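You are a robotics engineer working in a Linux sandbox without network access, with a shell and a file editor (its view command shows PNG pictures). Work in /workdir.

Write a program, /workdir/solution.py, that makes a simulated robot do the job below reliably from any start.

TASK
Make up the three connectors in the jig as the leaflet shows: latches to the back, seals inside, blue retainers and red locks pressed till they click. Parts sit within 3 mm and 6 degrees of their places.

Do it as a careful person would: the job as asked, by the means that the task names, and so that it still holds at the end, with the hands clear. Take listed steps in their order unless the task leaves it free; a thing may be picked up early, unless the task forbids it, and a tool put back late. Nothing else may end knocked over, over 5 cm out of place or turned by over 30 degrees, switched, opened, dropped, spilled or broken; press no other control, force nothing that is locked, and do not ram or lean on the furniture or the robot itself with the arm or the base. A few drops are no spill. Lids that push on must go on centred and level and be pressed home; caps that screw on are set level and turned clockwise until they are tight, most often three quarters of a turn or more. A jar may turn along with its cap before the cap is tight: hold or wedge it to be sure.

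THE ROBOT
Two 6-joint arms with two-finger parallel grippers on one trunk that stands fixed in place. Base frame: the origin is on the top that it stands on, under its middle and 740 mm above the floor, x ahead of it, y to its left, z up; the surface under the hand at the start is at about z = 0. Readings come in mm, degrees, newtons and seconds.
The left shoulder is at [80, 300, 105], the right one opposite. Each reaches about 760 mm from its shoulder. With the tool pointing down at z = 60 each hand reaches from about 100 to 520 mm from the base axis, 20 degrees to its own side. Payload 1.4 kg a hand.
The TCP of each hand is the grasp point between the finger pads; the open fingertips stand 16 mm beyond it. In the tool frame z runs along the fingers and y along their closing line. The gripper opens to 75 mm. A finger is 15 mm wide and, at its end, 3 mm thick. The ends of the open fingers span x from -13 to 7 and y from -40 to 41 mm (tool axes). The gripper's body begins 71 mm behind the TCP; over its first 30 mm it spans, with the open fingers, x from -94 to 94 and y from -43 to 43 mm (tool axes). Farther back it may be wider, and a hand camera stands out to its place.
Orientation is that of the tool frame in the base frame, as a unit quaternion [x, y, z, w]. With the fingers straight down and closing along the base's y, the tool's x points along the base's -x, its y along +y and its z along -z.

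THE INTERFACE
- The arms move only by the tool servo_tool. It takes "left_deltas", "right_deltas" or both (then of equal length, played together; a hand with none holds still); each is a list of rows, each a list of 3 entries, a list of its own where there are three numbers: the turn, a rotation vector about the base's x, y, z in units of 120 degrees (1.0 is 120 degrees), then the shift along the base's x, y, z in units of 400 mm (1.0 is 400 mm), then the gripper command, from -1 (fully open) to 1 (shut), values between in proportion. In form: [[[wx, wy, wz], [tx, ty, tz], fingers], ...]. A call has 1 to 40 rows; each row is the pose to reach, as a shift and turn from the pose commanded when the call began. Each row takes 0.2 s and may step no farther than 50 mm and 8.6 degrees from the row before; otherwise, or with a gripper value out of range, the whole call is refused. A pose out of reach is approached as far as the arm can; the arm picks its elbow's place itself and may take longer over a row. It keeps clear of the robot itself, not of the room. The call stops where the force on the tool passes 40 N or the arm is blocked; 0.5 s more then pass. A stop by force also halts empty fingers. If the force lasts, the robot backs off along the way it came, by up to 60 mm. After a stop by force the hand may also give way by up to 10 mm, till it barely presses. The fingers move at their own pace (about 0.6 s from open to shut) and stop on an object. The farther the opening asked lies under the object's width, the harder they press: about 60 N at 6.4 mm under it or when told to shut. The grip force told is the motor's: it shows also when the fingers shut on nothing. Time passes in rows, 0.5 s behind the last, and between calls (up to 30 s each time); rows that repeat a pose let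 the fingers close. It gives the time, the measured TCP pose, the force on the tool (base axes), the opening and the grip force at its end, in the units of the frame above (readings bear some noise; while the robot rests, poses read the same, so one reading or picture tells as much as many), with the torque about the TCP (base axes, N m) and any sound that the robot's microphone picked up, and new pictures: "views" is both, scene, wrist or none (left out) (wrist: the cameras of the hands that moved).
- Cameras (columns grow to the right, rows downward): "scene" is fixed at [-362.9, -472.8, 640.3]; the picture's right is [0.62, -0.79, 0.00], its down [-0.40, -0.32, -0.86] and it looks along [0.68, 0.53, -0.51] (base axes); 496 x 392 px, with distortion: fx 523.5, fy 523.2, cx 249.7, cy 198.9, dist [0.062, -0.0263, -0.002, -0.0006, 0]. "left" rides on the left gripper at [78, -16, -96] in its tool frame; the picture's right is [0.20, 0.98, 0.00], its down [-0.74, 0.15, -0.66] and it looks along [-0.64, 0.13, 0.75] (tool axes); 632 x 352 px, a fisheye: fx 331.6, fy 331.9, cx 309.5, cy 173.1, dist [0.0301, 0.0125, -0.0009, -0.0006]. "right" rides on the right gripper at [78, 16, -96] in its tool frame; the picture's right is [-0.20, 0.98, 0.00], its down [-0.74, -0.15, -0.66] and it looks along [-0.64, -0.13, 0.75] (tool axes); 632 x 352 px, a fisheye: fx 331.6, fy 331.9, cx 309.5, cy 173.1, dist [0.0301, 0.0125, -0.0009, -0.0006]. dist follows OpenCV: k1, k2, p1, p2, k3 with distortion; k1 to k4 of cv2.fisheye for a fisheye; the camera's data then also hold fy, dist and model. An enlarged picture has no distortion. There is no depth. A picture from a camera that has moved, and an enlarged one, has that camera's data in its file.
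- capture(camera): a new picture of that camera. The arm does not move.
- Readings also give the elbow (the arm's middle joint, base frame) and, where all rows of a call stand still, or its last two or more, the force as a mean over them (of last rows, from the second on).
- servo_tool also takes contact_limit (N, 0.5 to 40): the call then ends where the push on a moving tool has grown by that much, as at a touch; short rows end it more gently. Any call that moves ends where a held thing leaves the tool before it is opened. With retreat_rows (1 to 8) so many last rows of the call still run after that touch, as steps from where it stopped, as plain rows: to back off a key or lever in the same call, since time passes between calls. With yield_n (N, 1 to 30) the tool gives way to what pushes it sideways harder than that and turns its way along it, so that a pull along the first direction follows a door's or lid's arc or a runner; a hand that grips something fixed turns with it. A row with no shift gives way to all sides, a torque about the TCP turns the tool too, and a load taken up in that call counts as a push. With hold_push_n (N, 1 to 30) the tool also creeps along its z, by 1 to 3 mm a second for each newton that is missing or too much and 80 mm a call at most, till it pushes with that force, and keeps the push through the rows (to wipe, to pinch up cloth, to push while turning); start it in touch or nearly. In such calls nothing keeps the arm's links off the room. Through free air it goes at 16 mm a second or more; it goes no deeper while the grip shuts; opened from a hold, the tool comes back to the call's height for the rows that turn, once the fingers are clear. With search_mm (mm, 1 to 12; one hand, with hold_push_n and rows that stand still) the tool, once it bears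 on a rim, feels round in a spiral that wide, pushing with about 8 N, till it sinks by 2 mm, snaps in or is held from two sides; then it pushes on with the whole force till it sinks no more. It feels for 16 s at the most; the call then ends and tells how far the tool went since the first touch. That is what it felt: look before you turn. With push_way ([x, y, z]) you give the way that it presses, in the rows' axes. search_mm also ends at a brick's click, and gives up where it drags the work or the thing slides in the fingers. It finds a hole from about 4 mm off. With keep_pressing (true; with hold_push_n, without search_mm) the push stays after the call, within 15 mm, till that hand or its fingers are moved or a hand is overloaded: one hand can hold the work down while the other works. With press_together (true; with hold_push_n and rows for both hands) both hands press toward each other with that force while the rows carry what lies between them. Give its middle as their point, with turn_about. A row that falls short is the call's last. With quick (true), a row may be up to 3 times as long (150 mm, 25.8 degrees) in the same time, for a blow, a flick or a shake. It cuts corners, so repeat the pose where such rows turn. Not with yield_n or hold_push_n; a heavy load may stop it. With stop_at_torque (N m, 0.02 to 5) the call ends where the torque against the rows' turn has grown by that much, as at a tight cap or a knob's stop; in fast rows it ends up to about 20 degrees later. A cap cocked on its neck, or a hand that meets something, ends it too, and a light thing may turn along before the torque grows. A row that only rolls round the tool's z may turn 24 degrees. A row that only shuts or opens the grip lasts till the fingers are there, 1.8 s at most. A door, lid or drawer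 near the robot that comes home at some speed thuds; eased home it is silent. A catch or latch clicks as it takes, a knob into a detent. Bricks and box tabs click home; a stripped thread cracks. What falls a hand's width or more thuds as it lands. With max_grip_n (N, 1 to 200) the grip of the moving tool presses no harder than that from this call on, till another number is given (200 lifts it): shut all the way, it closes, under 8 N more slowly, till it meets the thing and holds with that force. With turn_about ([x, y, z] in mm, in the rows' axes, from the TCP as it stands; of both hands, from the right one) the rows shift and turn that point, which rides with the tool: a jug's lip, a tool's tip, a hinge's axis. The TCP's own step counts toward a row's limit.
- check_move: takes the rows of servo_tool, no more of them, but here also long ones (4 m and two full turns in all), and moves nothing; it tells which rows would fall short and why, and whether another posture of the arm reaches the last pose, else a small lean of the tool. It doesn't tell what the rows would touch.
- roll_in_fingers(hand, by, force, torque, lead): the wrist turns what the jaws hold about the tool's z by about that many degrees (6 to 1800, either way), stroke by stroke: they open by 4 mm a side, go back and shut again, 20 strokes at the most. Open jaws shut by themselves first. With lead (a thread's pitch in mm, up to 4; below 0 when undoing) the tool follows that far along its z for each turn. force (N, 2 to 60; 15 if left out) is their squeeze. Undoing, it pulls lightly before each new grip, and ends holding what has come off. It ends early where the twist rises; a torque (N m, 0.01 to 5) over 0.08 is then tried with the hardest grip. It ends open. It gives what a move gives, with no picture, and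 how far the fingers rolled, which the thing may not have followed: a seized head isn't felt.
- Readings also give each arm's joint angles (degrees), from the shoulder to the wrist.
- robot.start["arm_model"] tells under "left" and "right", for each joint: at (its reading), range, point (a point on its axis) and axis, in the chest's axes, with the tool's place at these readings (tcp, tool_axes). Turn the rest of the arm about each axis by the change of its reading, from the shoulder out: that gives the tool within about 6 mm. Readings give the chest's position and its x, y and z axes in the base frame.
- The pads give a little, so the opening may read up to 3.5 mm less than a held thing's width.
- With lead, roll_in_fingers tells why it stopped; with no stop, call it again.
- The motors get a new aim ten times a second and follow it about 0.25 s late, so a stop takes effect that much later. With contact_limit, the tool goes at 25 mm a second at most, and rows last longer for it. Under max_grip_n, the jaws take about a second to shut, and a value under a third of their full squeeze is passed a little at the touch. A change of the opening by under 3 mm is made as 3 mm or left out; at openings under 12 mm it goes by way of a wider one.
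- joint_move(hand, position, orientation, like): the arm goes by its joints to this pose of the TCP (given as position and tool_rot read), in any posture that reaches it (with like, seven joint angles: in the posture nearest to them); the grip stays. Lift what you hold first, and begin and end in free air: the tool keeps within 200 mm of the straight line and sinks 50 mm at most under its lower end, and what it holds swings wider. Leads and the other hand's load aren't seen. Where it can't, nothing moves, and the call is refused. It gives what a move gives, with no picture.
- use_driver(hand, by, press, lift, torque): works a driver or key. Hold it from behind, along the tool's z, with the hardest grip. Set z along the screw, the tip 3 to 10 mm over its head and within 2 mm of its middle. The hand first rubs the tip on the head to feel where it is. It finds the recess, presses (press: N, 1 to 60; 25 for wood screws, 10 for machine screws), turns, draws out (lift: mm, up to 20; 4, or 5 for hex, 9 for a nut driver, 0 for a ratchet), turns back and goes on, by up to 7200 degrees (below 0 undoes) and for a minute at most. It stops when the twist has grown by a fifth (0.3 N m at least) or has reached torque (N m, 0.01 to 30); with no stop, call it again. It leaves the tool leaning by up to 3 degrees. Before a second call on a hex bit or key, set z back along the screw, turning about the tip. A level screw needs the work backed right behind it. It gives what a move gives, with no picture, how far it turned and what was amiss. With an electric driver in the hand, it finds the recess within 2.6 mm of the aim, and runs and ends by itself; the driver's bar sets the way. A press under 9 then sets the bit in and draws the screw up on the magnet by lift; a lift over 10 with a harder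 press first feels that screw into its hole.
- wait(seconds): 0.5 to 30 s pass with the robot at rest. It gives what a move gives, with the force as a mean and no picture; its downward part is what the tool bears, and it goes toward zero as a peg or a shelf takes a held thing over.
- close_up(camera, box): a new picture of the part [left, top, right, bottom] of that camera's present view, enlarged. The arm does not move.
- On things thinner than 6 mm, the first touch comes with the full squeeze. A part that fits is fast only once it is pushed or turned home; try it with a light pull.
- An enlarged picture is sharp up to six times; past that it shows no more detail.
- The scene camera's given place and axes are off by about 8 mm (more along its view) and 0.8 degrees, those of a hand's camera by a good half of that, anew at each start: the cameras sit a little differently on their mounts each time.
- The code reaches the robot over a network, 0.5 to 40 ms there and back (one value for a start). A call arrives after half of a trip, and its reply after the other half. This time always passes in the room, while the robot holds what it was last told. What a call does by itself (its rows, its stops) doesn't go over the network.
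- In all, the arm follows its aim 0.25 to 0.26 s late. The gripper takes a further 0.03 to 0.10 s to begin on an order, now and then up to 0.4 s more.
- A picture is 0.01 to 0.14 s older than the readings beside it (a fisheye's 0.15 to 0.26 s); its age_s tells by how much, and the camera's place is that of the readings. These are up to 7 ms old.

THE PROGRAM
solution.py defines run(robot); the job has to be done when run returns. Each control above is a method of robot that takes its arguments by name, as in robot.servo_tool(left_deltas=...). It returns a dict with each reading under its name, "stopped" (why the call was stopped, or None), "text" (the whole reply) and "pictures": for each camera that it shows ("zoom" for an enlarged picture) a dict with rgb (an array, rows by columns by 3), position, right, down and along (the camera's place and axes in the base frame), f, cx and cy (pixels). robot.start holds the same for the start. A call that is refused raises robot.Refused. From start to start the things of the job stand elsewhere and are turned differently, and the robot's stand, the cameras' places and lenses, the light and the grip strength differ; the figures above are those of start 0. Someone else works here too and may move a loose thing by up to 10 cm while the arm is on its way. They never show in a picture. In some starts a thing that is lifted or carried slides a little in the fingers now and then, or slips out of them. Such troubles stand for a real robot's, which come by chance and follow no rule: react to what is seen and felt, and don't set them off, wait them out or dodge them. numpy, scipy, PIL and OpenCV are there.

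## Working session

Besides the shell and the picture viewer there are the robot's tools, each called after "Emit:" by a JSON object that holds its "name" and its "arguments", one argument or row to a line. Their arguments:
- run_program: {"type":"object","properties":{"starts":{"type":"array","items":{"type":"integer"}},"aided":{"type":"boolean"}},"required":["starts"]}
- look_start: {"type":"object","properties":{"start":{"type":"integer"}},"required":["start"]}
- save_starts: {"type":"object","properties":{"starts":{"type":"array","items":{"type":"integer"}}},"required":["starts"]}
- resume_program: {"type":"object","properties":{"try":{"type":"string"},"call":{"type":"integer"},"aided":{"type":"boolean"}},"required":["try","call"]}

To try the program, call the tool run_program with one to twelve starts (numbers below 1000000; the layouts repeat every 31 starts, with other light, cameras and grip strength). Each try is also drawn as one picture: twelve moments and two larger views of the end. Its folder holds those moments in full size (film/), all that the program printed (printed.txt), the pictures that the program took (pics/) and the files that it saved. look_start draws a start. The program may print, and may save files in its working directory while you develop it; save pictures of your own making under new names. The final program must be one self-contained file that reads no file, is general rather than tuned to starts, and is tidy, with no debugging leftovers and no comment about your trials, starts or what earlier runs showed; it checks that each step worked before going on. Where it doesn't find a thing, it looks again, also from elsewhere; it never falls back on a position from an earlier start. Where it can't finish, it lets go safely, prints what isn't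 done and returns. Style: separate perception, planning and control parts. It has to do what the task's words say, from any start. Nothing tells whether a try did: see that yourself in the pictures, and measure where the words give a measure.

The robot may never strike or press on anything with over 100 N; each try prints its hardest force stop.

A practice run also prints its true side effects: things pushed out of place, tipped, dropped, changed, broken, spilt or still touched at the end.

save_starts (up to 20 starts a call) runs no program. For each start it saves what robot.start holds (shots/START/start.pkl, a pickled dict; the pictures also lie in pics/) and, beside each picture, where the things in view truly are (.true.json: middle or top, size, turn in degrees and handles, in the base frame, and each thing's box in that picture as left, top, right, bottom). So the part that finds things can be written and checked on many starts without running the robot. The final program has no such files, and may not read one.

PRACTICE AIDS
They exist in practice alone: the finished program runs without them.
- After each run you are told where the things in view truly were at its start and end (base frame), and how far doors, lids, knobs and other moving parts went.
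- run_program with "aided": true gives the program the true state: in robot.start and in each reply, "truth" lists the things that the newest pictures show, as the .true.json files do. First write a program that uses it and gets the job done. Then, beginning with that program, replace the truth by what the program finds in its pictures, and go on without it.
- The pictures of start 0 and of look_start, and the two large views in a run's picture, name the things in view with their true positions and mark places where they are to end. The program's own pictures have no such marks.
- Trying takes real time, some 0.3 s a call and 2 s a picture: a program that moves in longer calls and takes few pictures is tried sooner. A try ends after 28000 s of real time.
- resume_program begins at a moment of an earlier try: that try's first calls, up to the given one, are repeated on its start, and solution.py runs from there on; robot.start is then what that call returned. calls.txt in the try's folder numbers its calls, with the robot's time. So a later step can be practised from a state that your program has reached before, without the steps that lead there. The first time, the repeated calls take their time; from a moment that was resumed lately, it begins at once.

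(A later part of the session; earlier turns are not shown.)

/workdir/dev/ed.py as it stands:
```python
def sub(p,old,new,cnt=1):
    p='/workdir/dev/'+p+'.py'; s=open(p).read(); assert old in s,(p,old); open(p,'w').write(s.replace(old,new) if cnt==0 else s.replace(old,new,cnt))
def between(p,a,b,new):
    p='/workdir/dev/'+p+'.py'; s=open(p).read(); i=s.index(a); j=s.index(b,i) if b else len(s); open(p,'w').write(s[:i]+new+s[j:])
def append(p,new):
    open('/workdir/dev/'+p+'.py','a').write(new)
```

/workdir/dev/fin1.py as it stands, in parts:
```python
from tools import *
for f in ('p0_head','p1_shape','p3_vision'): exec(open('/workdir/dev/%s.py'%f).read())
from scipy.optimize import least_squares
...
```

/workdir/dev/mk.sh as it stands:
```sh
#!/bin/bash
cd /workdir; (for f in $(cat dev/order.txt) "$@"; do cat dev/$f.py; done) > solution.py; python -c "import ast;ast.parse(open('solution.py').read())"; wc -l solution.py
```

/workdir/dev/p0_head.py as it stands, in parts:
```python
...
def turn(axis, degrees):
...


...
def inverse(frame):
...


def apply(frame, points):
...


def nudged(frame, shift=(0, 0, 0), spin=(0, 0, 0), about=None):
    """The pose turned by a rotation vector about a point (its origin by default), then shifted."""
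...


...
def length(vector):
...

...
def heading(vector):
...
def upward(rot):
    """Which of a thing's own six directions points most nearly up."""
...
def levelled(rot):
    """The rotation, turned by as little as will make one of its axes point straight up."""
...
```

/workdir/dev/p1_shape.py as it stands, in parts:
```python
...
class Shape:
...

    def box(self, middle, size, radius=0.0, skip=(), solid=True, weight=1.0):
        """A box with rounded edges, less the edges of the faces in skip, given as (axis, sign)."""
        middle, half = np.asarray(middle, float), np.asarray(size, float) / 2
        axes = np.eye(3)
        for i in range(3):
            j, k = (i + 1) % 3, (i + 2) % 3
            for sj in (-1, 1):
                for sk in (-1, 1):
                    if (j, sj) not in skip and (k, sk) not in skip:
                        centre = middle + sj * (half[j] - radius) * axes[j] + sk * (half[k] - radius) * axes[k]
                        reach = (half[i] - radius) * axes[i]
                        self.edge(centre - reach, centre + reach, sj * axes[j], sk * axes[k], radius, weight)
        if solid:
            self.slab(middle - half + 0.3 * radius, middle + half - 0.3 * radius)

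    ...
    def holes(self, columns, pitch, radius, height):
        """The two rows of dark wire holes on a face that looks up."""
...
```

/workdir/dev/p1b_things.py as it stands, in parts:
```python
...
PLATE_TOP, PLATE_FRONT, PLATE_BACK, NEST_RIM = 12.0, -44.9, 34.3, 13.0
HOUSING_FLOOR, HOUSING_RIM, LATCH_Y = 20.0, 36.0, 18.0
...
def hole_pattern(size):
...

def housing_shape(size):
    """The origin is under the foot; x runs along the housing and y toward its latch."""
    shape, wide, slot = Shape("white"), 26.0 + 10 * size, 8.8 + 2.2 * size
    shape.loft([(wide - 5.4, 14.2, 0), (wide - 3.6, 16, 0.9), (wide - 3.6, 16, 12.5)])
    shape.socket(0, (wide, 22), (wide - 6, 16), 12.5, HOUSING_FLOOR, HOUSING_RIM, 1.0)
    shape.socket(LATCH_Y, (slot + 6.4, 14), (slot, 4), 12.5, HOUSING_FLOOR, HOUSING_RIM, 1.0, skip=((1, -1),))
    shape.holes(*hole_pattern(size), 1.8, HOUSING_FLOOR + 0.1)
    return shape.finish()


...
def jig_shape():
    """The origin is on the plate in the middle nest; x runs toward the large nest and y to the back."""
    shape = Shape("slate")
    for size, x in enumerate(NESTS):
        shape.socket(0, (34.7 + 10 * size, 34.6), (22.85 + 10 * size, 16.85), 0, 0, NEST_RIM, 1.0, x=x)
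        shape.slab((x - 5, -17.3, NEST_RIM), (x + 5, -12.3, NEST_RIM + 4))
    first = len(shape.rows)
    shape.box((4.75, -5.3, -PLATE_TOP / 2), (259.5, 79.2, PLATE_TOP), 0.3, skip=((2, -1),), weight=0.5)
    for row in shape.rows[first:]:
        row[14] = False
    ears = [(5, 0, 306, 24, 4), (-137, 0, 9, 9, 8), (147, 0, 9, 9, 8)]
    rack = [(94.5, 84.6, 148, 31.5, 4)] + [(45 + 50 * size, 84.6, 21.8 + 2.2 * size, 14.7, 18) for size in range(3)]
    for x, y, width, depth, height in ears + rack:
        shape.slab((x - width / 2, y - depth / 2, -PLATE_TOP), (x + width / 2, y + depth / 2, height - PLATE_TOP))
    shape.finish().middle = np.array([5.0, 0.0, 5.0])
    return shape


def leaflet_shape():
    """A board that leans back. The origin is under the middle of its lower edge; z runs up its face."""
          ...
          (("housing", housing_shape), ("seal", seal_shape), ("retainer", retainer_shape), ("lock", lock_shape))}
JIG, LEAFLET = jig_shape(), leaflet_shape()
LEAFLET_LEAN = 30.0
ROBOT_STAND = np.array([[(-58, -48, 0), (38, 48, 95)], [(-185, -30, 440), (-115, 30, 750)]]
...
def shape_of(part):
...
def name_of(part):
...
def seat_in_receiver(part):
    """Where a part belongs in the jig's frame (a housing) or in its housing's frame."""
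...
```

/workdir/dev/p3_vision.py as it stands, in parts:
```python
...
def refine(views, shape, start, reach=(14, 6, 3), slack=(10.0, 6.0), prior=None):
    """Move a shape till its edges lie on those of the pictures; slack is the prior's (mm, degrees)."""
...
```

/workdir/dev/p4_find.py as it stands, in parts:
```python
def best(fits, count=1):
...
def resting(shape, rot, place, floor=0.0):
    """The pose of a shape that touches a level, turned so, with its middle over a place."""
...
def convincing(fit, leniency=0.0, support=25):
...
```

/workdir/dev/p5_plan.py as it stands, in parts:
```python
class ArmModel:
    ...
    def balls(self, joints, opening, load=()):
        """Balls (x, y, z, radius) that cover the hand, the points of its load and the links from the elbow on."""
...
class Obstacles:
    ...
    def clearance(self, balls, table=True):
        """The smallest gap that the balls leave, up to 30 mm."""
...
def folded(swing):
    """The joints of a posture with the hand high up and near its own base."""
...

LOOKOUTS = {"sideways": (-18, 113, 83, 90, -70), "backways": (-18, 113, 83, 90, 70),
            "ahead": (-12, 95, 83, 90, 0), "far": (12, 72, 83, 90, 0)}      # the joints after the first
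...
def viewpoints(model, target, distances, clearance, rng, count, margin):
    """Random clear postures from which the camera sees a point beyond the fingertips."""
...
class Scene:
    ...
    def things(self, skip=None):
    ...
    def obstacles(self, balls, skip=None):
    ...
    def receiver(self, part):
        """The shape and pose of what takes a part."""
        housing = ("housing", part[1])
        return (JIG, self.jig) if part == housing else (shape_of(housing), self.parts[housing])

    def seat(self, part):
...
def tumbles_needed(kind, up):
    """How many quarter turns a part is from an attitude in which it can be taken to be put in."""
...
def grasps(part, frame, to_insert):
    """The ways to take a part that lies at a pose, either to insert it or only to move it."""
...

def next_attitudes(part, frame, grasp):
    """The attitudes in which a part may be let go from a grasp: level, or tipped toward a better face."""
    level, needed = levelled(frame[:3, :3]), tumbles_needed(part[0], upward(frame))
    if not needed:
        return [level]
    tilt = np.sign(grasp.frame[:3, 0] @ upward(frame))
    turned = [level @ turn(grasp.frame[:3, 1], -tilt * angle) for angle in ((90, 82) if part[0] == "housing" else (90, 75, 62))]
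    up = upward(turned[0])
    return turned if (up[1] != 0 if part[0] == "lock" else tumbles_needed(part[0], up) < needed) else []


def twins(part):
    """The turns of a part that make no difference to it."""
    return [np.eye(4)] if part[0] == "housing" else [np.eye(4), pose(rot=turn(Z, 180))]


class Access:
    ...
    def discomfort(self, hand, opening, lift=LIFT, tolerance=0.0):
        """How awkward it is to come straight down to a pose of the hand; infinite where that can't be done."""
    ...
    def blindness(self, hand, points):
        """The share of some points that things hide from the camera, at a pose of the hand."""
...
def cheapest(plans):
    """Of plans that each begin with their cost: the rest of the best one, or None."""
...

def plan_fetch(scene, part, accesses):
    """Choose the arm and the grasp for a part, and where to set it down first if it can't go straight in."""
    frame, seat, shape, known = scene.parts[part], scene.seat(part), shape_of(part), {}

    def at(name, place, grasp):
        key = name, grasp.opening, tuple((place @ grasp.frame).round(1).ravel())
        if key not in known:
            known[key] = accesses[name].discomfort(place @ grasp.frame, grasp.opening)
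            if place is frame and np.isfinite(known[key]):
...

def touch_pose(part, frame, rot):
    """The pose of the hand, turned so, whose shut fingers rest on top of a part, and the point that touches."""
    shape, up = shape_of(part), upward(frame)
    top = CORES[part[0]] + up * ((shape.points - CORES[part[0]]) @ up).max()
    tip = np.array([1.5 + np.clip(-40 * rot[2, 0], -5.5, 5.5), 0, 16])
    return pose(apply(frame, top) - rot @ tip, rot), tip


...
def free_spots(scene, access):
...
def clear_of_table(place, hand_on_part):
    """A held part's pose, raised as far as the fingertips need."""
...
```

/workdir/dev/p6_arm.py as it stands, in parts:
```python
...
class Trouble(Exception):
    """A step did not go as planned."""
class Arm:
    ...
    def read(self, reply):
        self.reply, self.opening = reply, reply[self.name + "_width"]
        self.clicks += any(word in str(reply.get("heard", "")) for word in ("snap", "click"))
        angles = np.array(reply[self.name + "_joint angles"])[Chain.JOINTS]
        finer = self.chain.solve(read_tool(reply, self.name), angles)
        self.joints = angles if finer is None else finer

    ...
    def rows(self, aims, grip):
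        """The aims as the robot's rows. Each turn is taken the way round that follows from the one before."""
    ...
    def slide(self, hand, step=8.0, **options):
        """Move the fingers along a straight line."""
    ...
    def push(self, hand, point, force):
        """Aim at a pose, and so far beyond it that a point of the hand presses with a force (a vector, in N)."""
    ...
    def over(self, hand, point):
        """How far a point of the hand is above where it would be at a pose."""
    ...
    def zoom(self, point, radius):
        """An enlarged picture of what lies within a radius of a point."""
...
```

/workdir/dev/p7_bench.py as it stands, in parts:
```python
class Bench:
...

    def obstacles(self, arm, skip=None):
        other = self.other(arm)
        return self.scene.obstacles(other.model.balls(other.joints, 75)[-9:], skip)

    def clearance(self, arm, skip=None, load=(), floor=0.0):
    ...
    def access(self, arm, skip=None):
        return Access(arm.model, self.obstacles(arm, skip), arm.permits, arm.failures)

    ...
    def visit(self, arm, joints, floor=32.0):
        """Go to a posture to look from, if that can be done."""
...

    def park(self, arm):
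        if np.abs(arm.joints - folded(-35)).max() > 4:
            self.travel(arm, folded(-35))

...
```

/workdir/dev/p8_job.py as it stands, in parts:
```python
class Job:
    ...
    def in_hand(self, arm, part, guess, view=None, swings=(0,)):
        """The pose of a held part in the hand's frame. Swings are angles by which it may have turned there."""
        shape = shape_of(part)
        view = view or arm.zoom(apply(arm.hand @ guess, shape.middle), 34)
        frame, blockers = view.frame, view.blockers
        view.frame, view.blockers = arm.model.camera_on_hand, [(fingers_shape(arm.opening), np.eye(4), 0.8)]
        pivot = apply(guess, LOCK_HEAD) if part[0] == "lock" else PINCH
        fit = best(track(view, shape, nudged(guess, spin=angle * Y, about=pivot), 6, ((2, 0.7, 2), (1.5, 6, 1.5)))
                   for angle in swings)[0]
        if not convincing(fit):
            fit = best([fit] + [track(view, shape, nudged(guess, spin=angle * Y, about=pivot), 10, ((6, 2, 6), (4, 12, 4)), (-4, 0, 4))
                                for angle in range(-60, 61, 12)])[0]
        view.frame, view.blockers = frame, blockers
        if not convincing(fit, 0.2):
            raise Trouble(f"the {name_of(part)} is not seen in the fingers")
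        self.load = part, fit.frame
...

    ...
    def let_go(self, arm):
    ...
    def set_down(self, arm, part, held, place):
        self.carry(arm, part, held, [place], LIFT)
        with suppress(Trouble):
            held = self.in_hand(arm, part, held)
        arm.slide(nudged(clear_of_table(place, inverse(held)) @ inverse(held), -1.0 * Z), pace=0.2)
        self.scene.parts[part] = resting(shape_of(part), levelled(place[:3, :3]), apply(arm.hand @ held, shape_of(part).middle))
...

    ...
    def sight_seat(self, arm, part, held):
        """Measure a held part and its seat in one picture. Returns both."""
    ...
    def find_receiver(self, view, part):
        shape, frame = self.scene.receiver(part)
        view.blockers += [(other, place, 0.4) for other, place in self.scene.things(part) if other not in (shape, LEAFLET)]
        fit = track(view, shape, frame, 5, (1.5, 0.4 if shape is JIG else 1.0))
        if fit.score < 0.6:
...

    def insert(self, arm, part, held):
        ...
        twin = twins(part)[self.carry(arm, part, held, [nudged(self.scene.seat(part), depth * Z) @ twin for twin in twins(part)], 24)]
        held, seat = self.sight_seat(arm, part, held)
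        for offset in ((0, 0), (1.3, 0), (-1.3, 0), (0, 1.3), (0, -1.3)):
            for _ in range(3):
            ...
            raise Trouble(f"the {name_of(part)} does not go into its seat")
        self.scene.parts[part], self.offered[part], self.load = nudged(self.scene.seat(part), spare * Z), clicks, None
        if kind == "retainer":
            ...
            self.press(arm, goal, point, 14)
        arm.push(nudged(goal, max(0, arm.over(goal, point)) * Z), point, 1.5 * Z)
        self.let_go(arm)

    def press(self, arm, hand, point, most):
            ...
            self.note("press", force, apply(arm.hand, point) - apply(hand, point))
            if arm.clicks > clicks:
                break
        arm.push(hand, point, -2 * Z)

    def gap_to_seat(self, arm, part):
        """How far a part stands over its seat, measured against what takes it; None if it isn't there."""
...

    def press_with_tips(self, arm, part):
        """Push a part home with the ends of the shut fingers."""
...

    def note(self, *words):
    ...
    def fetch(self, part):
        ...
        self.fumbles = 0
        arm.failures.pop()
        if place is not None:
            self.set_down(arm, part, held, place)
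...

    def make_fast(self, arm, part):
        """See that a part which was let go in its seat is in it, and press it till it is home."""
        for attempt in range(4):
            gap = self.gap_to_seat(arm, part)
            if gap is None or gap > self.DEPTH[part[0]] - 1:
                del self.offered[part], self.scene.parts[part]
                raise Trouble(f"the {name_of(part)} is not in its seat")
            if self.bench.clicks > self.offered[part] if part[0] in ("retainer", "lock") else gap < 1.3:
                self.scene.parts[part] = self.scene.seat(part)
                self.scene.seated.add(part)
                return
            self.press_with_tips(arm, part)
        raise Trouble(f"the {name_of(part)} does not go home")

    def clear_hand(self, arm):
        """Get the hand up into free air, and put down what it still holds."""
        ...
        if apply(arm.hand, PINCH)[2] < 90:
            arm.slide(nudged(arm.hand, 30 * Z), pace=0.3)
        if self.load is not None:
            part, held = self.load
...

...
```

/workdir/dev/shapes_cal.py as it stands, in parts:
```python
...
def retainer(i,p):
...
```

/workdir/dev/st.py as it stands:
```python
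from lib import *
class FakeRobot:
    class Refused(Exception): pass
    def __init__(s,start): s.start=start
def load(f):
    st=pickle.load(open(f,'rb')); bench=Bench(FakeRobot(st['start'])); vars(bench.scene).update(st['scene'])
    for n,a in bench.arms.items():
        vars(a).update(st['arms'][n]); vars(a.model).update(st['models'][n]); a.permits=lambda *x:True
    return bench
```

```bash
cd /workdir/dev; cat > e1.py <<'EOF'
from ed import *
# 1. pops
sub('p6_arm','''        self.clicks += any(word in str(reply.get("heard", "")) for word in ("snap", "click"))
''','''        heard = str(reply.get("heard", ""))
        self.clicks += heard.count("snap") + heard.count("click") - heard.count("pop")
''')
sub('p8_job','''            if arm.clicks > clicks:
                break
        arm.push(hand, point, -2 * Z)
''','''            if arm.clicks > clicks:
                break
        arm.push(arm.hand, point, 0 * Z)
''')
sub('p8_job','''        arm.push(nudged(goal, max(0, arm.over(goal, point)) * Z), point, 1.5 * Z)
        self.let_go(arm)
''','''        if kind != "retainer" and self.bench.clicks == clicks:
            arm.push(nudged(goal, max(0, arm.over(goal, point)) * Z), point, 1.5 * Z)
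        self.let_go(arm)
''')
# 3.
sub('p8_job','''            arm.slide(nudged(arm.hand, 30 * Z), pace=0.3)
        if self.load''','''            with suppress(Trouble):
                arm.slide(nudged(arm.hand, 30 * Z), pace=0.3)
        if self.load''')
# 4.
sub('p8_job','''        if not convincing(fit):
            fit = best([fit]''','''        if not convincing(fit, support=12):
            fit = best([fit]''')
sub('p8_job','''        if not convincing(fit, 0.2):
            raise Trouble(f"the {name_of(part)} is not seen in the fingers")''','''        if not convincing(fit, 0.2) and not convincing(fit, support=12):
            raise Trouble(f"the {name_of(part)} is not seen in the fingers")''')
# 5.
sub('p1b_things','''def housing_shape(size):
    """The origin is under the foot; x runs along the housing and y toward its latch."""''','''def housing_shape(size, capped=False):
    """The origin is under the foot; x runs along the housing and y toward its latch. Capped, it wears its retainer."""''')
sub('p1b_things','''    shape.holes(*hole_pattern(size), 1.8, HOUSING_FLOOR + 0.1)
''','''    shape.holes(*hole_pattern(size), 1.8, HOUSING_RIM + 9 if capped else HOUSING_FLOOR + 0.1)
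    if capped:
        shape.box((0, 0, HOUSING_RIM + 4.5), (wide, 22, 9), 1.5, outline=False)
''')
sub('p1_shape','''    def box(self, middle, size, radius=0.0, skip=(), solid=True, weight=1.0):''','''    def box(self, middle, size, radius=0.0, skip=(), solid=True, weight=1.0, outline=True):''')
sub('p1_shape','''sj * axes[j], sk * axes[k], radius, weight)''','''sj * axes[j], sk * axes[k], radius, weight, outline)''')
sub('p1b_things','''    first = len(shape.rows)
    shape.box((4.75, -5.3, -PLATE_TOP / 2), (259.5, 79.2, PLATE_TOP), 0.3, skip=((2, -1),), weight=0.5)
    for row in shape.rows[first:]:
        row[14] = False
''','''    shape.box((4.75, -5.3, -PLATE_TOP / 2), (259.5, 79.2, PLATE_TOP), 0.3, skip=((2, -1),), weight=0.5, outline=False)
''')
sub('p1b_things','''JIG, LEAFLET = jig_shape(), leaflet_shape()
''','''CAPPED = [housing_shape(size, capped=True) for size in range(3)]
JIG, LEAFLET = jig_shape(), leaflet_shape()
''')
sub('p5_plan','''        return (JIG, self.jig) if part == housing else (shape_of(housing), self.parts[housing])
''','''        if part == housing:
            return JIG, self.jig
        return CAPPED[part[1]] if part[0] == "lock" else shape_of(housing), self.parts[housing]
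''')
sub('p8_job','''        view.blockers += [(other, place, 0.4) for other, place in self.scene.things(part) if other not in (shape, LEAFLET)]
''','''        own = shape, LEAFLET, shape_of(("housing", part[1])), shape_of(("retainer", part[1]))
        view.blockers += [(other, place, 0.4) for other, place in self.scene.things(part) if other not in own]
''')
# failures at the seat
sub('p8_job','''        held, seat = self.sight_seat(arm, part, held)
        for offset in''','''        arm.failures.append(nudged(self.scene.seat(part) @ twin @ inverse(held), 19 * Z))
        held, seat = self.sight_seat(arm, part, held)
        for offset in''')
sub('p8_job','''        self.scene.parts[part], self.offered[part], self.load = nudged''','''        arm.failures.pop()
        self.scene.parts[part], self.offered[part], self.load = nudged''')
between('p8_job','    def gap_to_seat(','    def press_with_tips(','''    def measure_gap(self, arm, part):
        """How far a part stands over its seat, measured against what takes it."""
        shape, seat = shape_of(part), self.scene.seat(part)
        view = arm.zoom(apply(seat, shape.middle), 40)
        view.blockers += [(shape, seat, 0.6), (shape, self.scene.parts[part], 0.6)]
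        receiver = self.find_receiver(view, part)
        view.blockers = view.blockers[:1] + view.blockers[3:] + [(self.scene.receiver(part)[0], receiver, -0.2)]
        seat = receiver @ seat_in_receiver(part)
        fit = best(refine([view], shape, nudged(seat, gap * Z), (6, 3, 3), ((0.3, 0.3, 5), 1.0))
                   for gap in np.arange(0, self.DEPTH[part[0]] + 1))[0]
        self.note("gap", fit.score, fit.support)
        if fit.score < 0.65:
            raise Trouble(f"the {name_of(part)} is not seen in its seat")
        return (fit.frame[:3, 3] - seat[:3, 3])[2]

    def gap_to_seat(self, arm, part):
        """The gap under a part, seen from where the hand is or else from elsewhere; infinite if it isn't there."""
        for attempt in range(3):
            if not attempt or self.bench.look_at(arm, apply(self.scene.seat(part), shape_of(part).middle)):
                with suppress(Trouble):
                    return self.measure_gap(arm, part)
        return np.inf

''')
between('p8_job','    def make_fast(','    def clear_hand(','''    def make_fast(self, arm, part):
        """See that a part which was let go in its seat is in it, and press it till it is home."""
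        for attempt in range(4):
            gap, clicked = self.gap_to_seat(arm, part), self.bench.clicks > self.offered[part]
            if gap > self.DEPTH[part[0]] - 1 and not clicked:
                del self.offered[part], self.scene.parts[part]
                raise Trouble(f"the {name_of(part)} is not in its seat")
            if clicked and (gap < 1.5 or attempt) if part[0] in ("retainer", "lock") else gap < 1.3:
                self.scene.parts[part] = self.scene.seat(part)
                self.scene.seated.add(part)
                return
            self.press_with_tips(arm, part)
        raise Trouble(f"the {name_of(part)} does not go home")

''')
sub('p7_bench','''    def park(self, arm):''','''    def look_at(self, arm, point):
        """Bring the camera to some new place from which it sees a point close by, if that can be done."""
        postures = viewpoints(arm.model, point, (170, 210), self.clearance(arm), self.rng, 8, 16)
        return any(self.visit(arm, joints) for joints in postures)

    def park(self, arm):''')
# 2. planner
between('p5_plan','def next_attitudes(','def twins(','''def tipped_attitudes(part, frame, grasp):
    """The attitudes, toward a better face, in which a part may be let go from a slanting grasp."""
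    slant, needed = grasp.frame[:3, 0] @ upward(frame), tumbles_needed(part[0], upward(frame))
    if not needed or abs(slant) < 0.3:
        return []
    turned = [levelled(frame[:3, :3]) @ turn(grasp.frame[:3, 1], -np.sign(slant) * angle)
              for angle in ((90, 82) if part[0] == "housing" else (90, 75, 62))]
    up = upward(turned[0])
    return turned if (up[1] != 0 if part[0] == "lock" else tumbles_needed(part[0], up) < needed) else []


''')
between('p5_plan','def plan_fetch(','def touch_pose(','''class FetchPlanner:
    """Chooses the arm and the grasp for a part, and where to set it down first if it can't go straight in."""
    MOVE = 150      # what one more move of the part is reckoned to cost

    def __init__(self, scene, part, accesses):
        self.scene, self.part, self.accesses, self.known = scene, part, accesses, {}
        self.frame, self.seat, self.shape = scene.parts[part], scene.seat(part), shape_of(part)
        self.fitters = [name for name in accesses
                        if any(np.isfinite(self.at_seat(name, grasp)) for grasp in grasps(part, self.seat, True))]

    def at(self, name, place, grasp):
        """The cost of a grasp on the part at a place."""
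        access, hand = self.accesses[name], place @ grasp.frame
        key = name, grasp.opening, tuple(hand.round(1).ravel())
        if key not in self.known:
            self.known[key] = access.discomfort(hand, grasp.opening)
            if place is self.frame and np.isfinite(self.known[key]):
                self.known[key] += 60 * access.blindness(hand, apply(place, self.shape.points)) ** 2
        return self.known[key]

    def at_seat(self, name, grasp):
        upright = grasps(self.part, self.seat, True)[0] if self.part[0] == "lock" else grasp
        return min(self.at(name, nudged(self.seat, 12 * Z) @ twin, upright) for twin in twins(self.part))

    def ways_in(self, place):
        """The ways (cost, arm, grasp) to take the part from a place straight to its seat."""
        for name, grasp in product(self.fitters, grasps(self.part, place, True)):
            if np.isfinite(self.at_seat(name, grasp)):
                yield self.at_seat(name, grasp) + grasp.cost + self.at(name, place, grasp), name, grasp

    def prospect(self, place):
        """What it will cost to get the part in once it lies at a place."""
        needed, choices = tumbles_needed(self.part[0], upward(place)), grasps(self.part, place, False)
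        if needed:
            choices = [grasp for grasp in choices if tipped_attitudes(self.part, place, grasp)]
        direct = min((way[0] for way in self.ways_in(place)), default=np.inf)
        if np.isfinite(direct):
            return min(direct, self.MOVE - 1)
        handy = any(np.isfinite(self.at(name, place, grasp))
                    for name, grasp in product(self.accesses if needed else self.fitters, choices))
        return self.MOVE * (2 * needed + (1 if handy else 2))

    def lifts(self):
        """The best ways (cost, arm, grasp, attitudes to let go in) to lift the part where it lies."""
        lifts, up = [], upward(self.frame)
        for name, grasp in product(self.accesses, grasps(self.part, self.frame, False)):
            tipped = tipped_attitudes(self.part, self.frame, grasp)
            bonus = 4 * self.MOVE + 100 * abs(grasp.frame[:3, 0] @ up) if tipped else 0
            cost = self.at(name, self.frame, grasp) + grasp.cost
            lifts += [(cost - bonus, name, grasp, tipped or [levelled(self.frame[:3, :3])])] if np.isfinite(cost) else []
        return sorted(lifts, key=lambda lift: lift[0])[:6]

    def detour(self, spot, lifter):
        def stretch(name):
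            return max(0, length((spot - self.accesses[name].model.base)[:2]) - 350)
        return (30 + 0.03 * (length(spot - self.frame[:3, 3]) + length(spot - self.seat[:3, 3]))
                + 0.2 * (stretch(lifter) + min(map(stretch, self.fitters))))

    def plan(self):
        """The arm, the grasp and the place to set the part down (None: in its seat); None if there is no way."""
        def least():
            return min((plan[0] for plan in plans), default=np.inf)

        plans = [(*way, None) for way in self.ways_in(self.frame)]
        lifts = self.lifts() if self.fitters and least() > 30 else []
        if not lifts:
            return cheapest(plans)
        now = np.inf if np.isfinite(least()) else self.prospect(self.frame)
        spots = sorted(free_spots(self.scene, self.accesses[lifts[0][1]]), key=lambda spot: self.detour(spot, lifts[0][1]))
        for tried, spot in enumerate(spots[:30]):
            detour = self.detour(spot, lifts[0][1])
            if least() < detour + lifts[0][0] + 20 or tried > 11 and np.isfinite(least()):
                break
            for (cost, name, grasp, attitudes), yaw in product(lifts, range(0, 360, 30)):
                for shortfall, rot in enumerate(attitudes):
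                    place = clear_of_table(resting(self.shape, turn(Z, yaw) @ rot, spot), grasp.frame)
                    total = cost + detour + 5 * shortfall
                    if total < least() and total + self.at(name, place, grasp) < least():
                        prospect = self.prospect(resting(self.shape, levelled(place[:3, :3]), spot))
                        if prospect < now:
                            plans.append((total + self.at(name, place, grasp) + 2 * prospect, name, grasp, place))
        return cheapest(plans)


def plan_fetch(scene, part, accesses):
    return FetchPlanner(scene, part, accesses).plan()


''')
EOF
python e1.py; ./mk.sh d_log; cat lib.py; ls ../runs/024_start3/*.pkl; grep -n "# plan" ../runs/024_start3/log.txt | cut -c1-250 | tail -20
```

```text
2094 solution.py
from tools import *
import os
PARTS=[l.strip() for l in open('/workdir/dev/order.txt') if l.strip()]
for f in PARTS: exec(compile(open('/workdir/dev/%s.py'%f).read(),f,'exec'))
../runs/024_start3/state_153.pkl
../runs/024_start3/state_179.pkl
../runs/024_start3/state_385.pkl
../runs/024_start3/state_409.pkl
../runs/024_start3/state_429.pkl
../runs/024_start3/state_479.pkl
42: 153  144.2    # plan (left, <[378.8 203.1  36.1] yaw-112.7 z[-0.01  0.   -1.  ]>, 50.00, None) None
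159: 364  574.3    # plan (left, <[193.6 139.1  35.2] yaw27.0 z[ 0.5   0.25 -0.83]>, 50.00, None) None
203: 385  629.0    # plan (left, <[372.5 273.2  36.4] yaw149.0 z[-0.01  0.01 -1.  ]>, 40.00, None) None
251: 409  661.8    # plan (left, <[396.6 338.   19.3] yaw149.9 z[-0.  0. -1.]>, 53.30, None) None
295: 429  688.5    # plan (left, <[ 271.4 -128.7   23.8] yaw81.4 z[-0.04 -0.18 -0.98]>, 59.10, <[297.3 -73.4   0. ] yaw-68.7 z[-0.  0.  1.]>) None
325: 448  724.1    # plan (left, <[298.4 -74.5  23. ] yaw21.3 z[ 0. -0. -1.]>, 59.10, None) None
386: 595  846.5    # plan (left, <[ 487.5 -104.6   17.6] yaw137.7 z[ 0.39 -0.35 -0.85]>, 31.82, <[281.2 367.5   4.2] yaw-132.4 z[-0.74  0.67  0.  ]>) None
410: 716  934.5    # plan (right, <[ 538.6 -192.1   18.3] yaw142.0 z[ 0.25 -0.2  -0.95]>, 31.82, <[310.2 -68.2   4.2] yaw-68.0 z[-0.93 -0.37  0.  ]>) None
454: 794 1040.7    # plan (right, <[291.2 -75.4  18.5] yaw-158.0 z[-0. -0. -1.]>, 31.82, <[310.2 -68.2   4.2] yaw-68.0 z[-0.93 -0.37  0.  ]>) None
488: 811 1067.5    # plan (right, <[292.  -75.6  18.5] yaw-158.0 z[-0. -0. -1.]>, 31.82, <[310.2 -68.2   4.2] yaw-68.0 z[-0.93 -0.37  0.  ]>) None
522: 827 1089.9    # plan (right, <[292.3 -74.8  18.5] yaw-158.0 z[-0. -0. -1.]>, 31.82, <[310.2 -68.2   4.2] yaw-68.0 z[-0.93 -0.37  0.  ]>) None
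556: 844 1114.8    # plan (right, <[291.9 -75.   18.5] yaw-158.0 z[-0. -0. -1.]>, 31.82, <[310.2 -68.2   4.2] yaw-68.0 z[-0.93 -0.37  0.  ]>) None
590: 861 1139.7    # plan (right, <[291.8 -74.2  18.5] yaw-158.0 z[-0. -0. -1.]>, 31.82, <[310.2 -68.2   4.2] yaw-68.0 z[-0.93 -0.37  0.  ]>) None
624: 878 1164.5    # plan (right, <[292.3 -73.9  18.5] yaw-158.0 z[-0. -0. -1.]>, 31.82, <[310.2 -68.2   4.2] yaw-68.0 z[-0.93 -0.37  0.  ]>) None
658: 894 1186.5    # plan (right, <[292.2 -74.6  18.5] yaw-158.0 z[-0. -0. -1.]>, 31.82, <[310.2 -68.2   4.2] yaw-68.0 z[-0.93 -0.37  0.  ]>) None
692: 911 1211.3    # plan (right, <[291.9 -74.4  18.5] yaw-158.0 z[-0. -0. -1.]>, 31.82, <[310.2 -68.2   4.2] yaw-68.0 z[-0.93 -0.37  0.  ]>) None
726: 928 1235.9    # plan (right, <[292.3 -74.5  18.5] yaw-158.0 z[-0. -0. -1.]>, 31.82, <[310.2 -68.2   4.2] yaw-68.0 z[-0.93 -0.37  0.  ]>) None
760: 945 1260.8    # plan (right, <[292.2 -74.   18.5] yaw-158.0 z[-0. -0. -1.]>, 31.82, <[310.2 -68.2   4.2] yaw-68.0 z[-0.93 -0.37  0.  ]>) None
794: 962 1285.7    # plan (right, <[292.3 -74.6  18.5] yaw-158.0 z[-0. -0. -1.]>, 31.82, <[310.2 -68.2   4.2] yaw-68.0 z[-0.93 -0.37  0.  ]>) None
828: 980 1313.1    # plan (right, <[292.6 -74.3  18.5] yaw-158.0 z[-0. -0. -1.]>, 31.82, <[310.2 -68.2   4.2] yaw-68.0 z[-0.93 -0.37  0.  ]>) None
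```

```bash
cd /workdir/dev; grep -n "< locate" ../runs/024_start3/log.txt | cut -c1-200 | sed -n 13,22p; cat > t20.py <<'EOF'
from st import *
import time
b=load('/workdir/runs/024_start3/state_479.pkl')
print({k:v[:3,3].round() for k,v in b.scene.parts.items()}, b.scene.jig[:3,3], len(b.scene.spots))
part=('lock',2)
b.arms['right'].joints=folded(-35); b.arms['left'].joints=folded(-35)
acc={n:b.access(a,part) for n,a in b.arms.items()}
for pos,yaw in (((538,-192,0),30),((300,-70,0),-68),((400,-300,0),100),((250,-450,0),200)):
    b.scene.parts[part]=resting(shape_of(part),turn(Z,yaw)@turn(X,90),np.array(pos,float))
    for step in range(4):
        t=time.time(); P=FetchPlanner(b.scene,part,acc); p=P.plan()
        print(pos,step,'now',P.prospect(P.frame),P.fitters,p and (p[0],None if p[2] is None else (p[2][:3,3].round(),round(heading(p[2][:3,0])))),'%.1fs'%(time.time()-t))
        if p is None or p[2] is None: break
        b.scene.parts[part]=resting(shape_of(part),levelled(p[2][:3,:3]),apply(p[2],shape_of(part).middle))
EOF
python t20.py
```

```text
427: 781 1019.1      < locate <[ 561.2 -211.8    5.1] yaw-127.8 z[-0.79  0.61  0.01]> ([545.0, -202.0, 5.0], -127.0, 90) hand z [ 0.28 -0.19 -0.94]
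434: 785 1025.9     < locate <[ 561.  -209.6    5.1] yaw-127.5 z[-0.79  0.61  0.01]> ([545.0, -202.0, 5.0], -127.0, 90) hand z [ 0.25 -0.21 -0.94]
461: 798 1048.0      < locate <[310.1 -68.3   2.6] yaw-67.9 z[-0.93 -0.38  0.01]> ([293.0, -74.0, 5.0], -67.0, 90) hand z [ 0.01  0.   -1.  ]
468: 802 1054.8     < locate <[309.2 -67.4   2.9] yaw-67.7 z[-0.93 -0.38  0.01]> ([293.0, -74.0, 5.0], -67.0, 90) hand z [-0.01 -0.01 -1.  ]
495: 815 1073.2      < locate <[309.3 -67.    2.4] yaw-68.0 z[-0.93 -0.38  0.  ]> ([293.0, -74.0, 5.0], -68.0, 90) hand z [-0.   -0.01 -1.  ]
502: 818 1077.5     < locate <[310.1 -66.5   1.8] yaw-67.7 z[-0.93 -0.38 -0.  ]> ([293.0, -74.0, 5.0], -68.0, 90) hand z [ 0.01 -0.   -1.  ]
529: 831 1095.3      < locate <[308.9 -65.8   2.2] yaw-68.1 z[-0.93 -0.37  0.  ]> ([292.0, -72.0, 5.0], -68.0, 90) hand z [-0.   -0.01 -1.  ]
536: 835 1102.1     < locate <[309.8 -65.4   1.7] yaw-67.8 z[-0.93 -0.38 -0.01]> ([292.0, -72.0, 5.0], -68.0, 90) hand z [-0.   -0.01 -1.  ]
563: 848 1120.3      < locate <[309.9 -67.8   2.4] yaw-68.0 z[-0.93 -0.37  0.  ]> ([292.0, -73.0, 5.0], -68.0, 90) hand z [-0.   -0.01 -1.  ]
570: 852 1127.1     < locate <[309.3 -66.2   2.2] yaw-67.8 z[-0.93 -0.38  0.  ]> ([292.0, -73.0, 5.0], -68.0, 90) hand z [-0. -0. -1.]
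{('lock', 1): array([185.,  46.,   5.]), ('retainer', 1): array([126., 102.,   2.]), ('retainer', 2): array([278.,  72.,  43.]), ('retainer', 0): array([214., -90.,   1.]), ('housing', 2): array([278.,  72.,  12.]), ('seal', 1): array([161., 228.,  -0.]), ('housing', 0): array([280., 232.,  12.]), ('lock', 0): array([299., 316.,   4.]), ('seal', 2): array([278.,  72.,  32.]), ('seal', 0): array([330., 390.,  -1.]), ('housing', 1): array([279., 157.,  12.])} [279.14 156.77  12.  ] 69
(538, -192, 0) 0 now 300 ['left'] ('right', (array([311., -73.,   4.]), -90)) 1.9s
(538, -192, 0) 1 now 13.243804607207654 ['left'] ('left', None) 0.1s
(300, -70, 0) 0 now 13.503896565777813 ['left'] ('left', None) 0.1s
(400, -300, 0) 0 now 300 ['left'] ('right', (array([287., -82.,   4.]), 130)) 1.9s
(400, -300, 0) 1 now 13.709311703718958 ['left'] ('left', None) 0.1s
(250, -450, 0) 0 now 300 ['left'] ('right', (array([310., -69.,   4.]), -70)) 1.8s
(250, -450, 0) 1 now 13.61365859997971 ['left'] ('left', None) 0.0s
```

```bash
cd /workdir/dev; cat > e2.py <<'EOF'
from ed import *
sub('p7_bench','''    def obstacles(self, arm, skip=None):
        other = self.other(arm)
        return self.scene.obstacles(other.model.balls(other.joints, 75)[-9:], skip)
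''','''    def obstacles(self, arm, skip=None, parked=False):
        """What an arm has to keep clear of, with the other arm where it is or where it is parked."""
        other = self.other(arm)
        return self.scene.obstacles(other.model.balls(PARKED if parked else other.joints, 75)[-9:], skip)
''')
sub('p7_bench','self.obstacles(arm, skip), arm.permits','self.obstacles(arm, skip, parked=True), arm.permits')
sub('p7_bench','folded(-35)','PARKED',0)
sub('p5_plan','''LOOKOUTS = {''','''PARKED = folded(-35)
LOOKOUTS = {''')
EOF
python e2.py; grep -n "PARKED" p*.py; ./mk.sh d_log
```

```text
p5_plan.py:118:PARKED = folded(-35)
p7_bench.py:21:        return self.scene.obstacles(other.model.balls(PARKED if parked else other.joints, 75)[-9:], skip)
p7_bench.py:59:        if np.abs(arm.joints - PARKED).max() > 4:
p7_bench.py:60:            self.travel(arm, PARKED)
p7_bench.py:88:            arm.follow([PARKED])
2096 solution.py
```

Emit:
{"name": "run_program", "arguments": {
  "starts": [3,2,9,1,4,5],
  "aided": true
}}

```text
start 3: the program ran to its end; ended at 1675 s after 1318 calls; force stops 0; side effects: none; picture: runs/025_start3/film.png
truly, at the start (base frame, mm): small connector housing middle [374.0, 267.0, 18.0], turned -121.0 degrees; small wire seal middle [325.0, 387.0, 5.0], turned -168.0 degrees; medium connector housing middle [194.0, 140.0, 15.0], turned 117.0 degrees; medium wire seal middle [157.0, 226.0, 5.0], turned 62.0 degrees; large connector housing middle [374.0, 200.0, 18.0], turned 68.0 degrees; large wire seal middle [391.0, 335.0, 5.0], turned -120.0 degrees; small retainer middle [213.0, -90.0, 7.0], turned -98.0 degrees; small latch lock middle [294.0, 299.0, 7.0], turned -5.0 degrees; medium retainer middle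 [123.0, 101.0, 7.0], turned 54.0 degrees; medium latch lock middle [171.0, 39.0, 5.0], turned -58.0 degrees; large retainer middle [271.0, -127.0, 7.0], turned -8.0 degrees; large latch lock middle [495.0, -116.0, 5.0], turned -131.0 degrees; brake hub middle [308.0, -375.0, 9.0], turned -180.0 degrees; yellow wire reel middle [315.0, -458.0, 23.0], turned 180.0 degrees; blue wire reel middle [226.0, -375.0, 23.0], turned -180.0 degrees; leaflet middle [575.0, 143.0, 133.0], turned -86.0 degrees
truly, at the end (base frame, mm): small connector housing middle [282.0, 230.0, 31.0], turned -90.0 degrees; medium connector housing middle [282.0, 155.0, 31.0], turned -90.0 degrees; large connector housing middle [282.0, 70.0, 31.0], turned -90.0 degrees; small retainer middle [275.0, 230.0, 50.0], turned -90.0 degrees; small latch lock middle [293.0, 230.0, 50.0], turned -92.0 degrees; medium retainer middle [275.0, 155.0, 50.0], turned 90.0 degrees; medium latch lock middle [293.0, 155.0, 50.0], turned 90.0 degrees; large retainer middle [275.0, 70.0, 50.0], turned -90.0 degrees; large latch lock middle [293.0, 70.0, 50.0], turned 91.0 degrees; blue wire reel middle [226.0, -375.0, 23.0], turned -180.0 degrees; white wire reel middle [226.0, -464.0, 23.0], turned -180.0 degrees; brake hub middle [308.0, -375.0, 9.0], turned -180.0 degrees; yellow wire reel middle [315.0, -458.0, 23.0], turned 180.0 degrees; brake hub middle [371.0, -512.0, 9.0], turned -180.0 degrees; brake hub middle [371.0, -585.0, 9.0], turned -180.0 degrees; leaflet middle [542.0, -650.0, 133.0], turned -90.0 degrees
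All three connectors are made up.

start 2: the program ran to its end; ended at 1197 s after 890 calls; force stops 0; side effects: none; picture: runs/025_start2/film.png
truly, at the start (base frame, mm): small connector housing middle [361.0, 437.0, 18.0], turned 110.0 degrees; small wire seal middle [369.0, 212.0, 5.0], turned -150.0 degrees; medium connector housing middle [211.0, 171.0, 18.0], turned 168.0 degrees; medium wire seal middle [255.0, 446.0, 5.0], turned 109.0 degrees; large connector housing middle [206.0, 238.0, 18.0], turned 56.0 degrees; large wire seal middle [175.0, 458.0, 5.0], turned -21.0 degrees; small retainer middle [361.0, -137.0, 7.0], turned 40.0 degrees; small latch lock middle [351.0, 89.0, 9.0], turned -140.0 degrees; medium retainer middle [209.0, -154.0, 7.0], turned 48.0 degrees; medium latch lock middle [210.0, 36.0, 5.0], turned -2.0 degrees; large retainer middle [151.0, 21.0, 7.0], turned 4.0 degrees; large latch lock middle [34.0, 182.0, 5.0], turned -87.0 degrees; brake hub middle [308.0, -375.0, 9.0], turned -180.0 degrees; leaflet middle [555.0, 187.0, 133.0], turned -104.0 degrees; yellow wire reel middle [315.0, -458.0, 23.0], turned 180.0 degrees; blue wire reel middle [226.0, -375.0, 23.0], turned -180.0 degrees
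truly, at the end (base frame, mm): small connector housing middle [282.0, 230.0, 31.0], turned -90.0 degrees; medium connector housing middle [282.0, 155.0, 31.0], turned -90.0 degrees; large connector housing middle [282.0, 70.0, 31.0], turned -90.0 degrees; small retainer middle [275.0, 230.0, 50.0], turned 90.0 degrees; small latch lock middle [293.0, 230.0, 50.0], turned 91.0 degrees; medium retainer middle [275.0, 155.0, 50.0], turned 90.0 degrees; medium latch lock middle [293.0, 155.0, 50.0], turned 92.0 degrees; large retainer middle [275.0, 70.0, 50.0], turned 90.0 degrees; large latch lock middle [293.0, 70.0, 50.0], turned 91.0 degrees; blue wire reel middle [226.0, -375.0, 23.0], turned -180.0 degrees; white wire reel middle [226.0, -464.0, 23.0], turned -180.0 degrees; brake hub middle [308.0, -375.0, 9.0], turned -180.0 degrees; yellow wire reel middle [315.0, -458.0, 23.0], turned 180.0 degrees; brake hub middle [371.0, -512.0, 9.0], turned -180.0 degrees; brake hub middle [371.0, -585.0, 9.0], turned -180.0 degrees; wire guide middle [368.0, -658.0, 30.0], turned -90.0 degrees
All three connectors are made up.

start 9: the program ran to its end; ended at 956 s after 697 calls; force stops 0; side effects: none; picture: runs/025_start9/film.png
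truly, at the start (base frame, mm): small connector housing middle [367.0, 532.0, 18.0], turned -63.0 degrees; small wire seal middle [205.0, 217.0, 5.0], turned -177.0 degrees; medium connector housing middle [272.0, 400.0, 18.0], turned 22.0 degrees; medium wire seal middle [415.0, 376.0, 5.0], turned -98.0 degrees; large connector housing middle [373.0, 301.0, 18.0], turned 169.0 degrees; large wire seal middle [155.0, 258.0, 5.0], turned 84.0 degrees; small retainer middle [386.0, 81.0, 7.0], turned 0.0 degrees; small latch lock middle [318.0, 276.0, 5.0], turned -1.0 degrees; medium retainer middle [203.0, -71.0, 7.0], turned -19.0 degrees; medium latch lock middle [361.0, 361.0, 5.0], turned 11.0 degrees; large retainer middle [323.0, -74.0, 7.0], turned 113.0 degrees; large latch lock middle [212.0, 73.0, 5.0], turned -16.0 degrees; brake hub middle [308.0, -325.0, 9.0], turned -180.0 degrees; yellow wire reel middle [315.0, -408.0, 23.0], turned 180.0 degrees; blue wire reel middle [226.0, -325.0, 23.0], turned -180.0 degrees; brake hub middle [371.0, -462.0, 9.0], turned -180.0 degrees
truly, at the end (base frame, mm): small connector housing middle [282.0, 280.0, 31.0], turned -90.0 degrees; small wire seal middle [275.0, 280.0, 38.0], turned 90.0 degrees; medium connector housing middle [282.0, 205.0, 31.0], turned -90.0 degrees; medium wire seal middle [275.0, 205.0, 38.0], turned -90.0 degrees; large connector housing middle [282.0, 120.0, 31.0], turned -90.0 degrees; large wire seal middle [275.0, 120.0, 38.0], turned 90.0 degrees; small retainer middle [275.0, 280.0, 50.0], turned 90.0 degrees; small latch lock middle [293.0, 280.0, 50.0], turned 90.0 degrees; medium retainer middle [275.0, 205.0, 50.0], turned 90.0 degrees; medium latch lock middle [293.0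, 205.0, 50.0], turned 90.0 degrees; large retainer middle [275.0, 120.0, 50.0], turned -90.0 degrees; large latch lock middle [293.0, 120.0, 50.0], turned 90.0 degrees; white wire reel middle [226.0, -414.0, 23.0], turned -180.0 degrees; blue wire reel middle [226.0, -325.0, 23.0], turned -180.0 degrees; yellow wire reel middle [315.0, -408.0, 23.0], turned 180.0 degrees; brake hub middle [308.0, -325.0, 9.0], turned -180.0 degrees
All three connectors are made up.

start 1: the program ran to its end; ended at 1026 s after 820 calls; force stops 0; side effects: none; picture: runs/025_start1/film.png
truly, at the start (base frame, mm): small connector housing middle [365.0, 245.0, 18.0], turned -11.0 degrees; small wire seal middle [391.0, 88.0, 5.0], turned 55.0 degrees; medium connector housing middle [89.0, 168.0, 18.0], turned -143.0 degrees; medium wire seal middle [297.0, 398.0, 5.0], turned -178.0 degrees; large connector housing middle [272.0, 480.0, 18.0], turned 117.0 degrees; large wire seal middle [339.0, 175.0, 5.0], turned -25.0 degrees; small retainer middle [182.0, 183.0, 7.0], turned -37.0 degrees; small latch lock middle [185.0, -24.0, 5.0], turned 30.0 degrees; medium retainer middle [145.0, 45.0, 7.0], turned 82.0 degrees; medium latch lock middle [291.0, -25.0, 5.0], turned -36.0 degrees; large retainer middle [389.0, 176.0, 7.0], turned 89.0 degrees; large latch lock middle [200.0, 90.0, 5.0], turned -45.0 degrees; brake hub middle [308.0, -375.0, 9.0], turned -180.0 degrees; yellow wire reel middle [315.0, -458.0, 23.0], turned 180.0 degrees; blue wire reel middle [226.0, -375.0, 23.0], turned -180.0 degrees; leaflet middle [526.0, 87.0, 133.0], turned -92.0 degrees
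truly, at the end (base frame, mm): small connector housing middle [282.0, 230.0, 31.0], turned -90.0 degrees; small wire seal middle [275.0, 229.0, 38.0], turned 90.0 degrees; medium connector housing middle [282.0, 155.0, 31.0], turned -90.0 degrees; large connector housing middle [282.0, 70.0, 31.0], turned -90.0 degrees; small retainer middle [275.0, 230.0, 50.0], turned -90.0 degrees; small latch lock middle [293.0, 230.0, 50.0], turned 91.0 degrees; medium retainer middle [275.0, 155.0, 50.0], turned 90.0 degrees; medium latch lock middle [293.0, 155.0, 50.0], turned 89.0 degrees; large retainer middle [275.0, 70.0, 50.0], turned 90.0 degrees; large latch lock middle [293.0, 70.0, 50.0], turned 91.0 degrees; blue wire reel middle [226.0, -375.0, 23.0], turned -180.0 degrees; white wire reel middle [226.0, -464.0, 23.0], turned -180.0 degrees; brake hub middle [308.0, -375.0, 9.0], turned -180.0 degrees; yellow wire reel middle [315.0, -458.0, 23.0], turned 180.0 degrees; brake hub middle [371.0, -512.0, 9.0], turned -180.0 degrees; brake hub middle [371.0, -585.0, 9.0], turned -180.0 degrees
All three connectors are made up.

start 4: the program ran to its end; ended at 1229 s after 1035 calls; force stops 0; side effects: none; picture: runs/025_start4/film.png
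truly, at the start (base frame, mm): small connector housing middle [121.0, 96.0, 18.0], turned 8.0 degrees; small wire seal middle [350.0, 243.0, 5.0], turned -49.0 degrees; medium connector housing middle [338.0, 325.0, 18.0], turned 69.0 degrees; medium wire seal middle [306.0, 431.0, 5.0], turned -24.0 degrees; large connector housing middle [183.0, 421.0, 18.0], turned 15.0 degrees; large wire seal middle [345.0, 170.0, 5.0], turned -33.0 degrees; small retainer middle [299.0, -56.0, 7.0], turned 0.0 degrees; small latch lock middle [205.0, 131.0, 5.0], turned -178.0 degrees; medium retainer middle [247.0, -197.0, 7.0], turned 28.0 degrees; medium latch lock middle [230.0, 292.0, 5.0], turned -58.0 degrees; large retainer middle [221.0, -45.0, 7.0], turned -31.0 degrees; large latch lock middle [379.0, -17.0, 5.0], turned 91.0 degrees; brake hub middle [308.0, -375.0, 9.0], turned -180.0 degrees; yellow wire reel middle [315.0, -458.0, 23.0], turned 180.0 degrees; blue wire reel middle [226.0, -375.0, 23.0], turned -180.0 degrees; leaflet middle [576.0, 158.0, 133.0], turned -78.0 degrees
truly, at the end (base frame, mm): small connector housing middle [282.0, 230.0, 31.0], turned -90.0 degrees; medium connector housing middle [282.0, 155.0, 31.0], turned -91.0 degrees; medium wire seal middle [275.0, 155.0, 38.0], turned -91.0 degrees; large connector housing middle [282.0, 70.0, 31.0], turned -90.0 degrees; small retainer middle [275.0, 230.0, 50.0], turned 90.0 degrees; small latch lock middle [293.0, 230.0, 50.0], turned 90.0 degrees; medium retainer middle [275.0, 155.0, 50.0], turned 89.0 degrees; medium latch lock middle [293.0, 155.0, 50.0], turned 89.0 degrees; large retainer middle [275.0, 70.0, 50.0], turned 91.0 degrees; blue wire reel middle [226.0,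 -375.0, 23.0], turned -180.0 degrees; white wire reel middle [226.0, -464.0, 23.0], turned -180.0 degrees; brake hub middle [308.0, -375.0, 9.0], turned -180.0 degrees; yellow wire reel middle [315.0, -458.0, 23.0], turned 180.0 degrees; brake hub middle [371.0, -512.0, 9.0], turned -180.0 degrees; brake hub middle [371.0, -585.0, 9.0], turned -180.0 degrees; wire guide middle [368.0, -658.0, 30.0], turned -90.0 degrees
All three connectors are made up.

start 5: the program ran to its end; ended at 638 s after 784 calls; force stops 0; side effects: none; picture: runs/025_start5/film.png
truly, at the start (base frame, mm): small connector housing middle [353.0, 304.0, 18.0], turned -38.0 degrees; small wire seal middle [238.0, 306.0, 5.0], turned -28.0 degrees; medium connector housing middle [271.0, 450.0, 18.0], turned 48.0 degrees; medium wire seal middle [378.0, -60.0, 5.0], turned -9.0 degrees; large connector housing middle [162.0, 155.0, 18.0], turned 169.0 degrees; large wire seal middle [139.0, 311.0, 5.0], turned -112.0 degrees; small retainer middle [200.0, -176.0, 7.0], turned 37.0 degrees; small latch lock middle [113.0, 240.0, 5.0], turned -93.0 degrees; medium retainer middle [279.0, -130.0, 7.0], turned -164.0 degrees; medium latch lock middle [209.0, 32.0, 5.0], turned -140.0 degrees; large retainer middle [373.0, 145.0, 7.0], turned 3.0 degrees; large latch lock middle [384.0, -19.0, 5.0], turned 26.0 degrees; brake hub middle [308.0, -375.0, 9.0], turned -180.0 degrees; yellow wire reel middle [315.0, -458.0, 23.0], turned 180.0 degrees; blue wire reel middle [226.0, -375.0, 23.0], turned -180.0 degrees; leaflet middle [557.0, 137.0, 133.0], turned -95.0 degrees
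truly, at the end (base frame, mm): small connector housing middle [282.0, 230.0, 31.0], turned -90.0 degrees; small wire seal middle [238.0, 306.0, 5.0], turned -28.0 degrees; medium connector housing middle [282.0, 155.0, 31.0], turned -90.0 degrees; large wire seal middle [135.0, 312.0, 5.0], turned -110.0 degrees; small retainer middle [200.0, -176.0, 7.0], turned 37.0 degrees; small latch lock middle [113.0, 240.0, 5.0], turned -93.0 degrees; medium retainer middle [279.0, -130.0, 7.0], turned -164.0 degrees; large retainer middle [373.0, 145.0, 7.0], turned 3.0 degrees; blue wire reel middle [226.0, -375.0, 23.0], turned -180.0 degrees; white wire reel middle [226.0, -464.0, 23.0], turned -180.0 degrees; brake hub middle [308.0, -375.0, 9.0], turned -180.0 degrees; yellow wire reel middle [315.0, -458.0, 23.0], turned 180.0 degrees; brake hub middle [371.0, -512.0, 9.0], turned -180.0 degrees; brake hub middle [371.0, -585.0, 9.0], turned -180.0 degrees; wire guide middle [368.0, -658.0, 30.0], turned -90.0 degrees; wire guide middle [368.0, -710.0, 30.0], turned -90.0 degrees
Stopped: the large seal could not be fitted: the large seal is no longer where it was.
Not fitted: large seal, large retainer, large lock, medium seal, small seal, medium retainer, small retainer, medium lock, small lock.
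```

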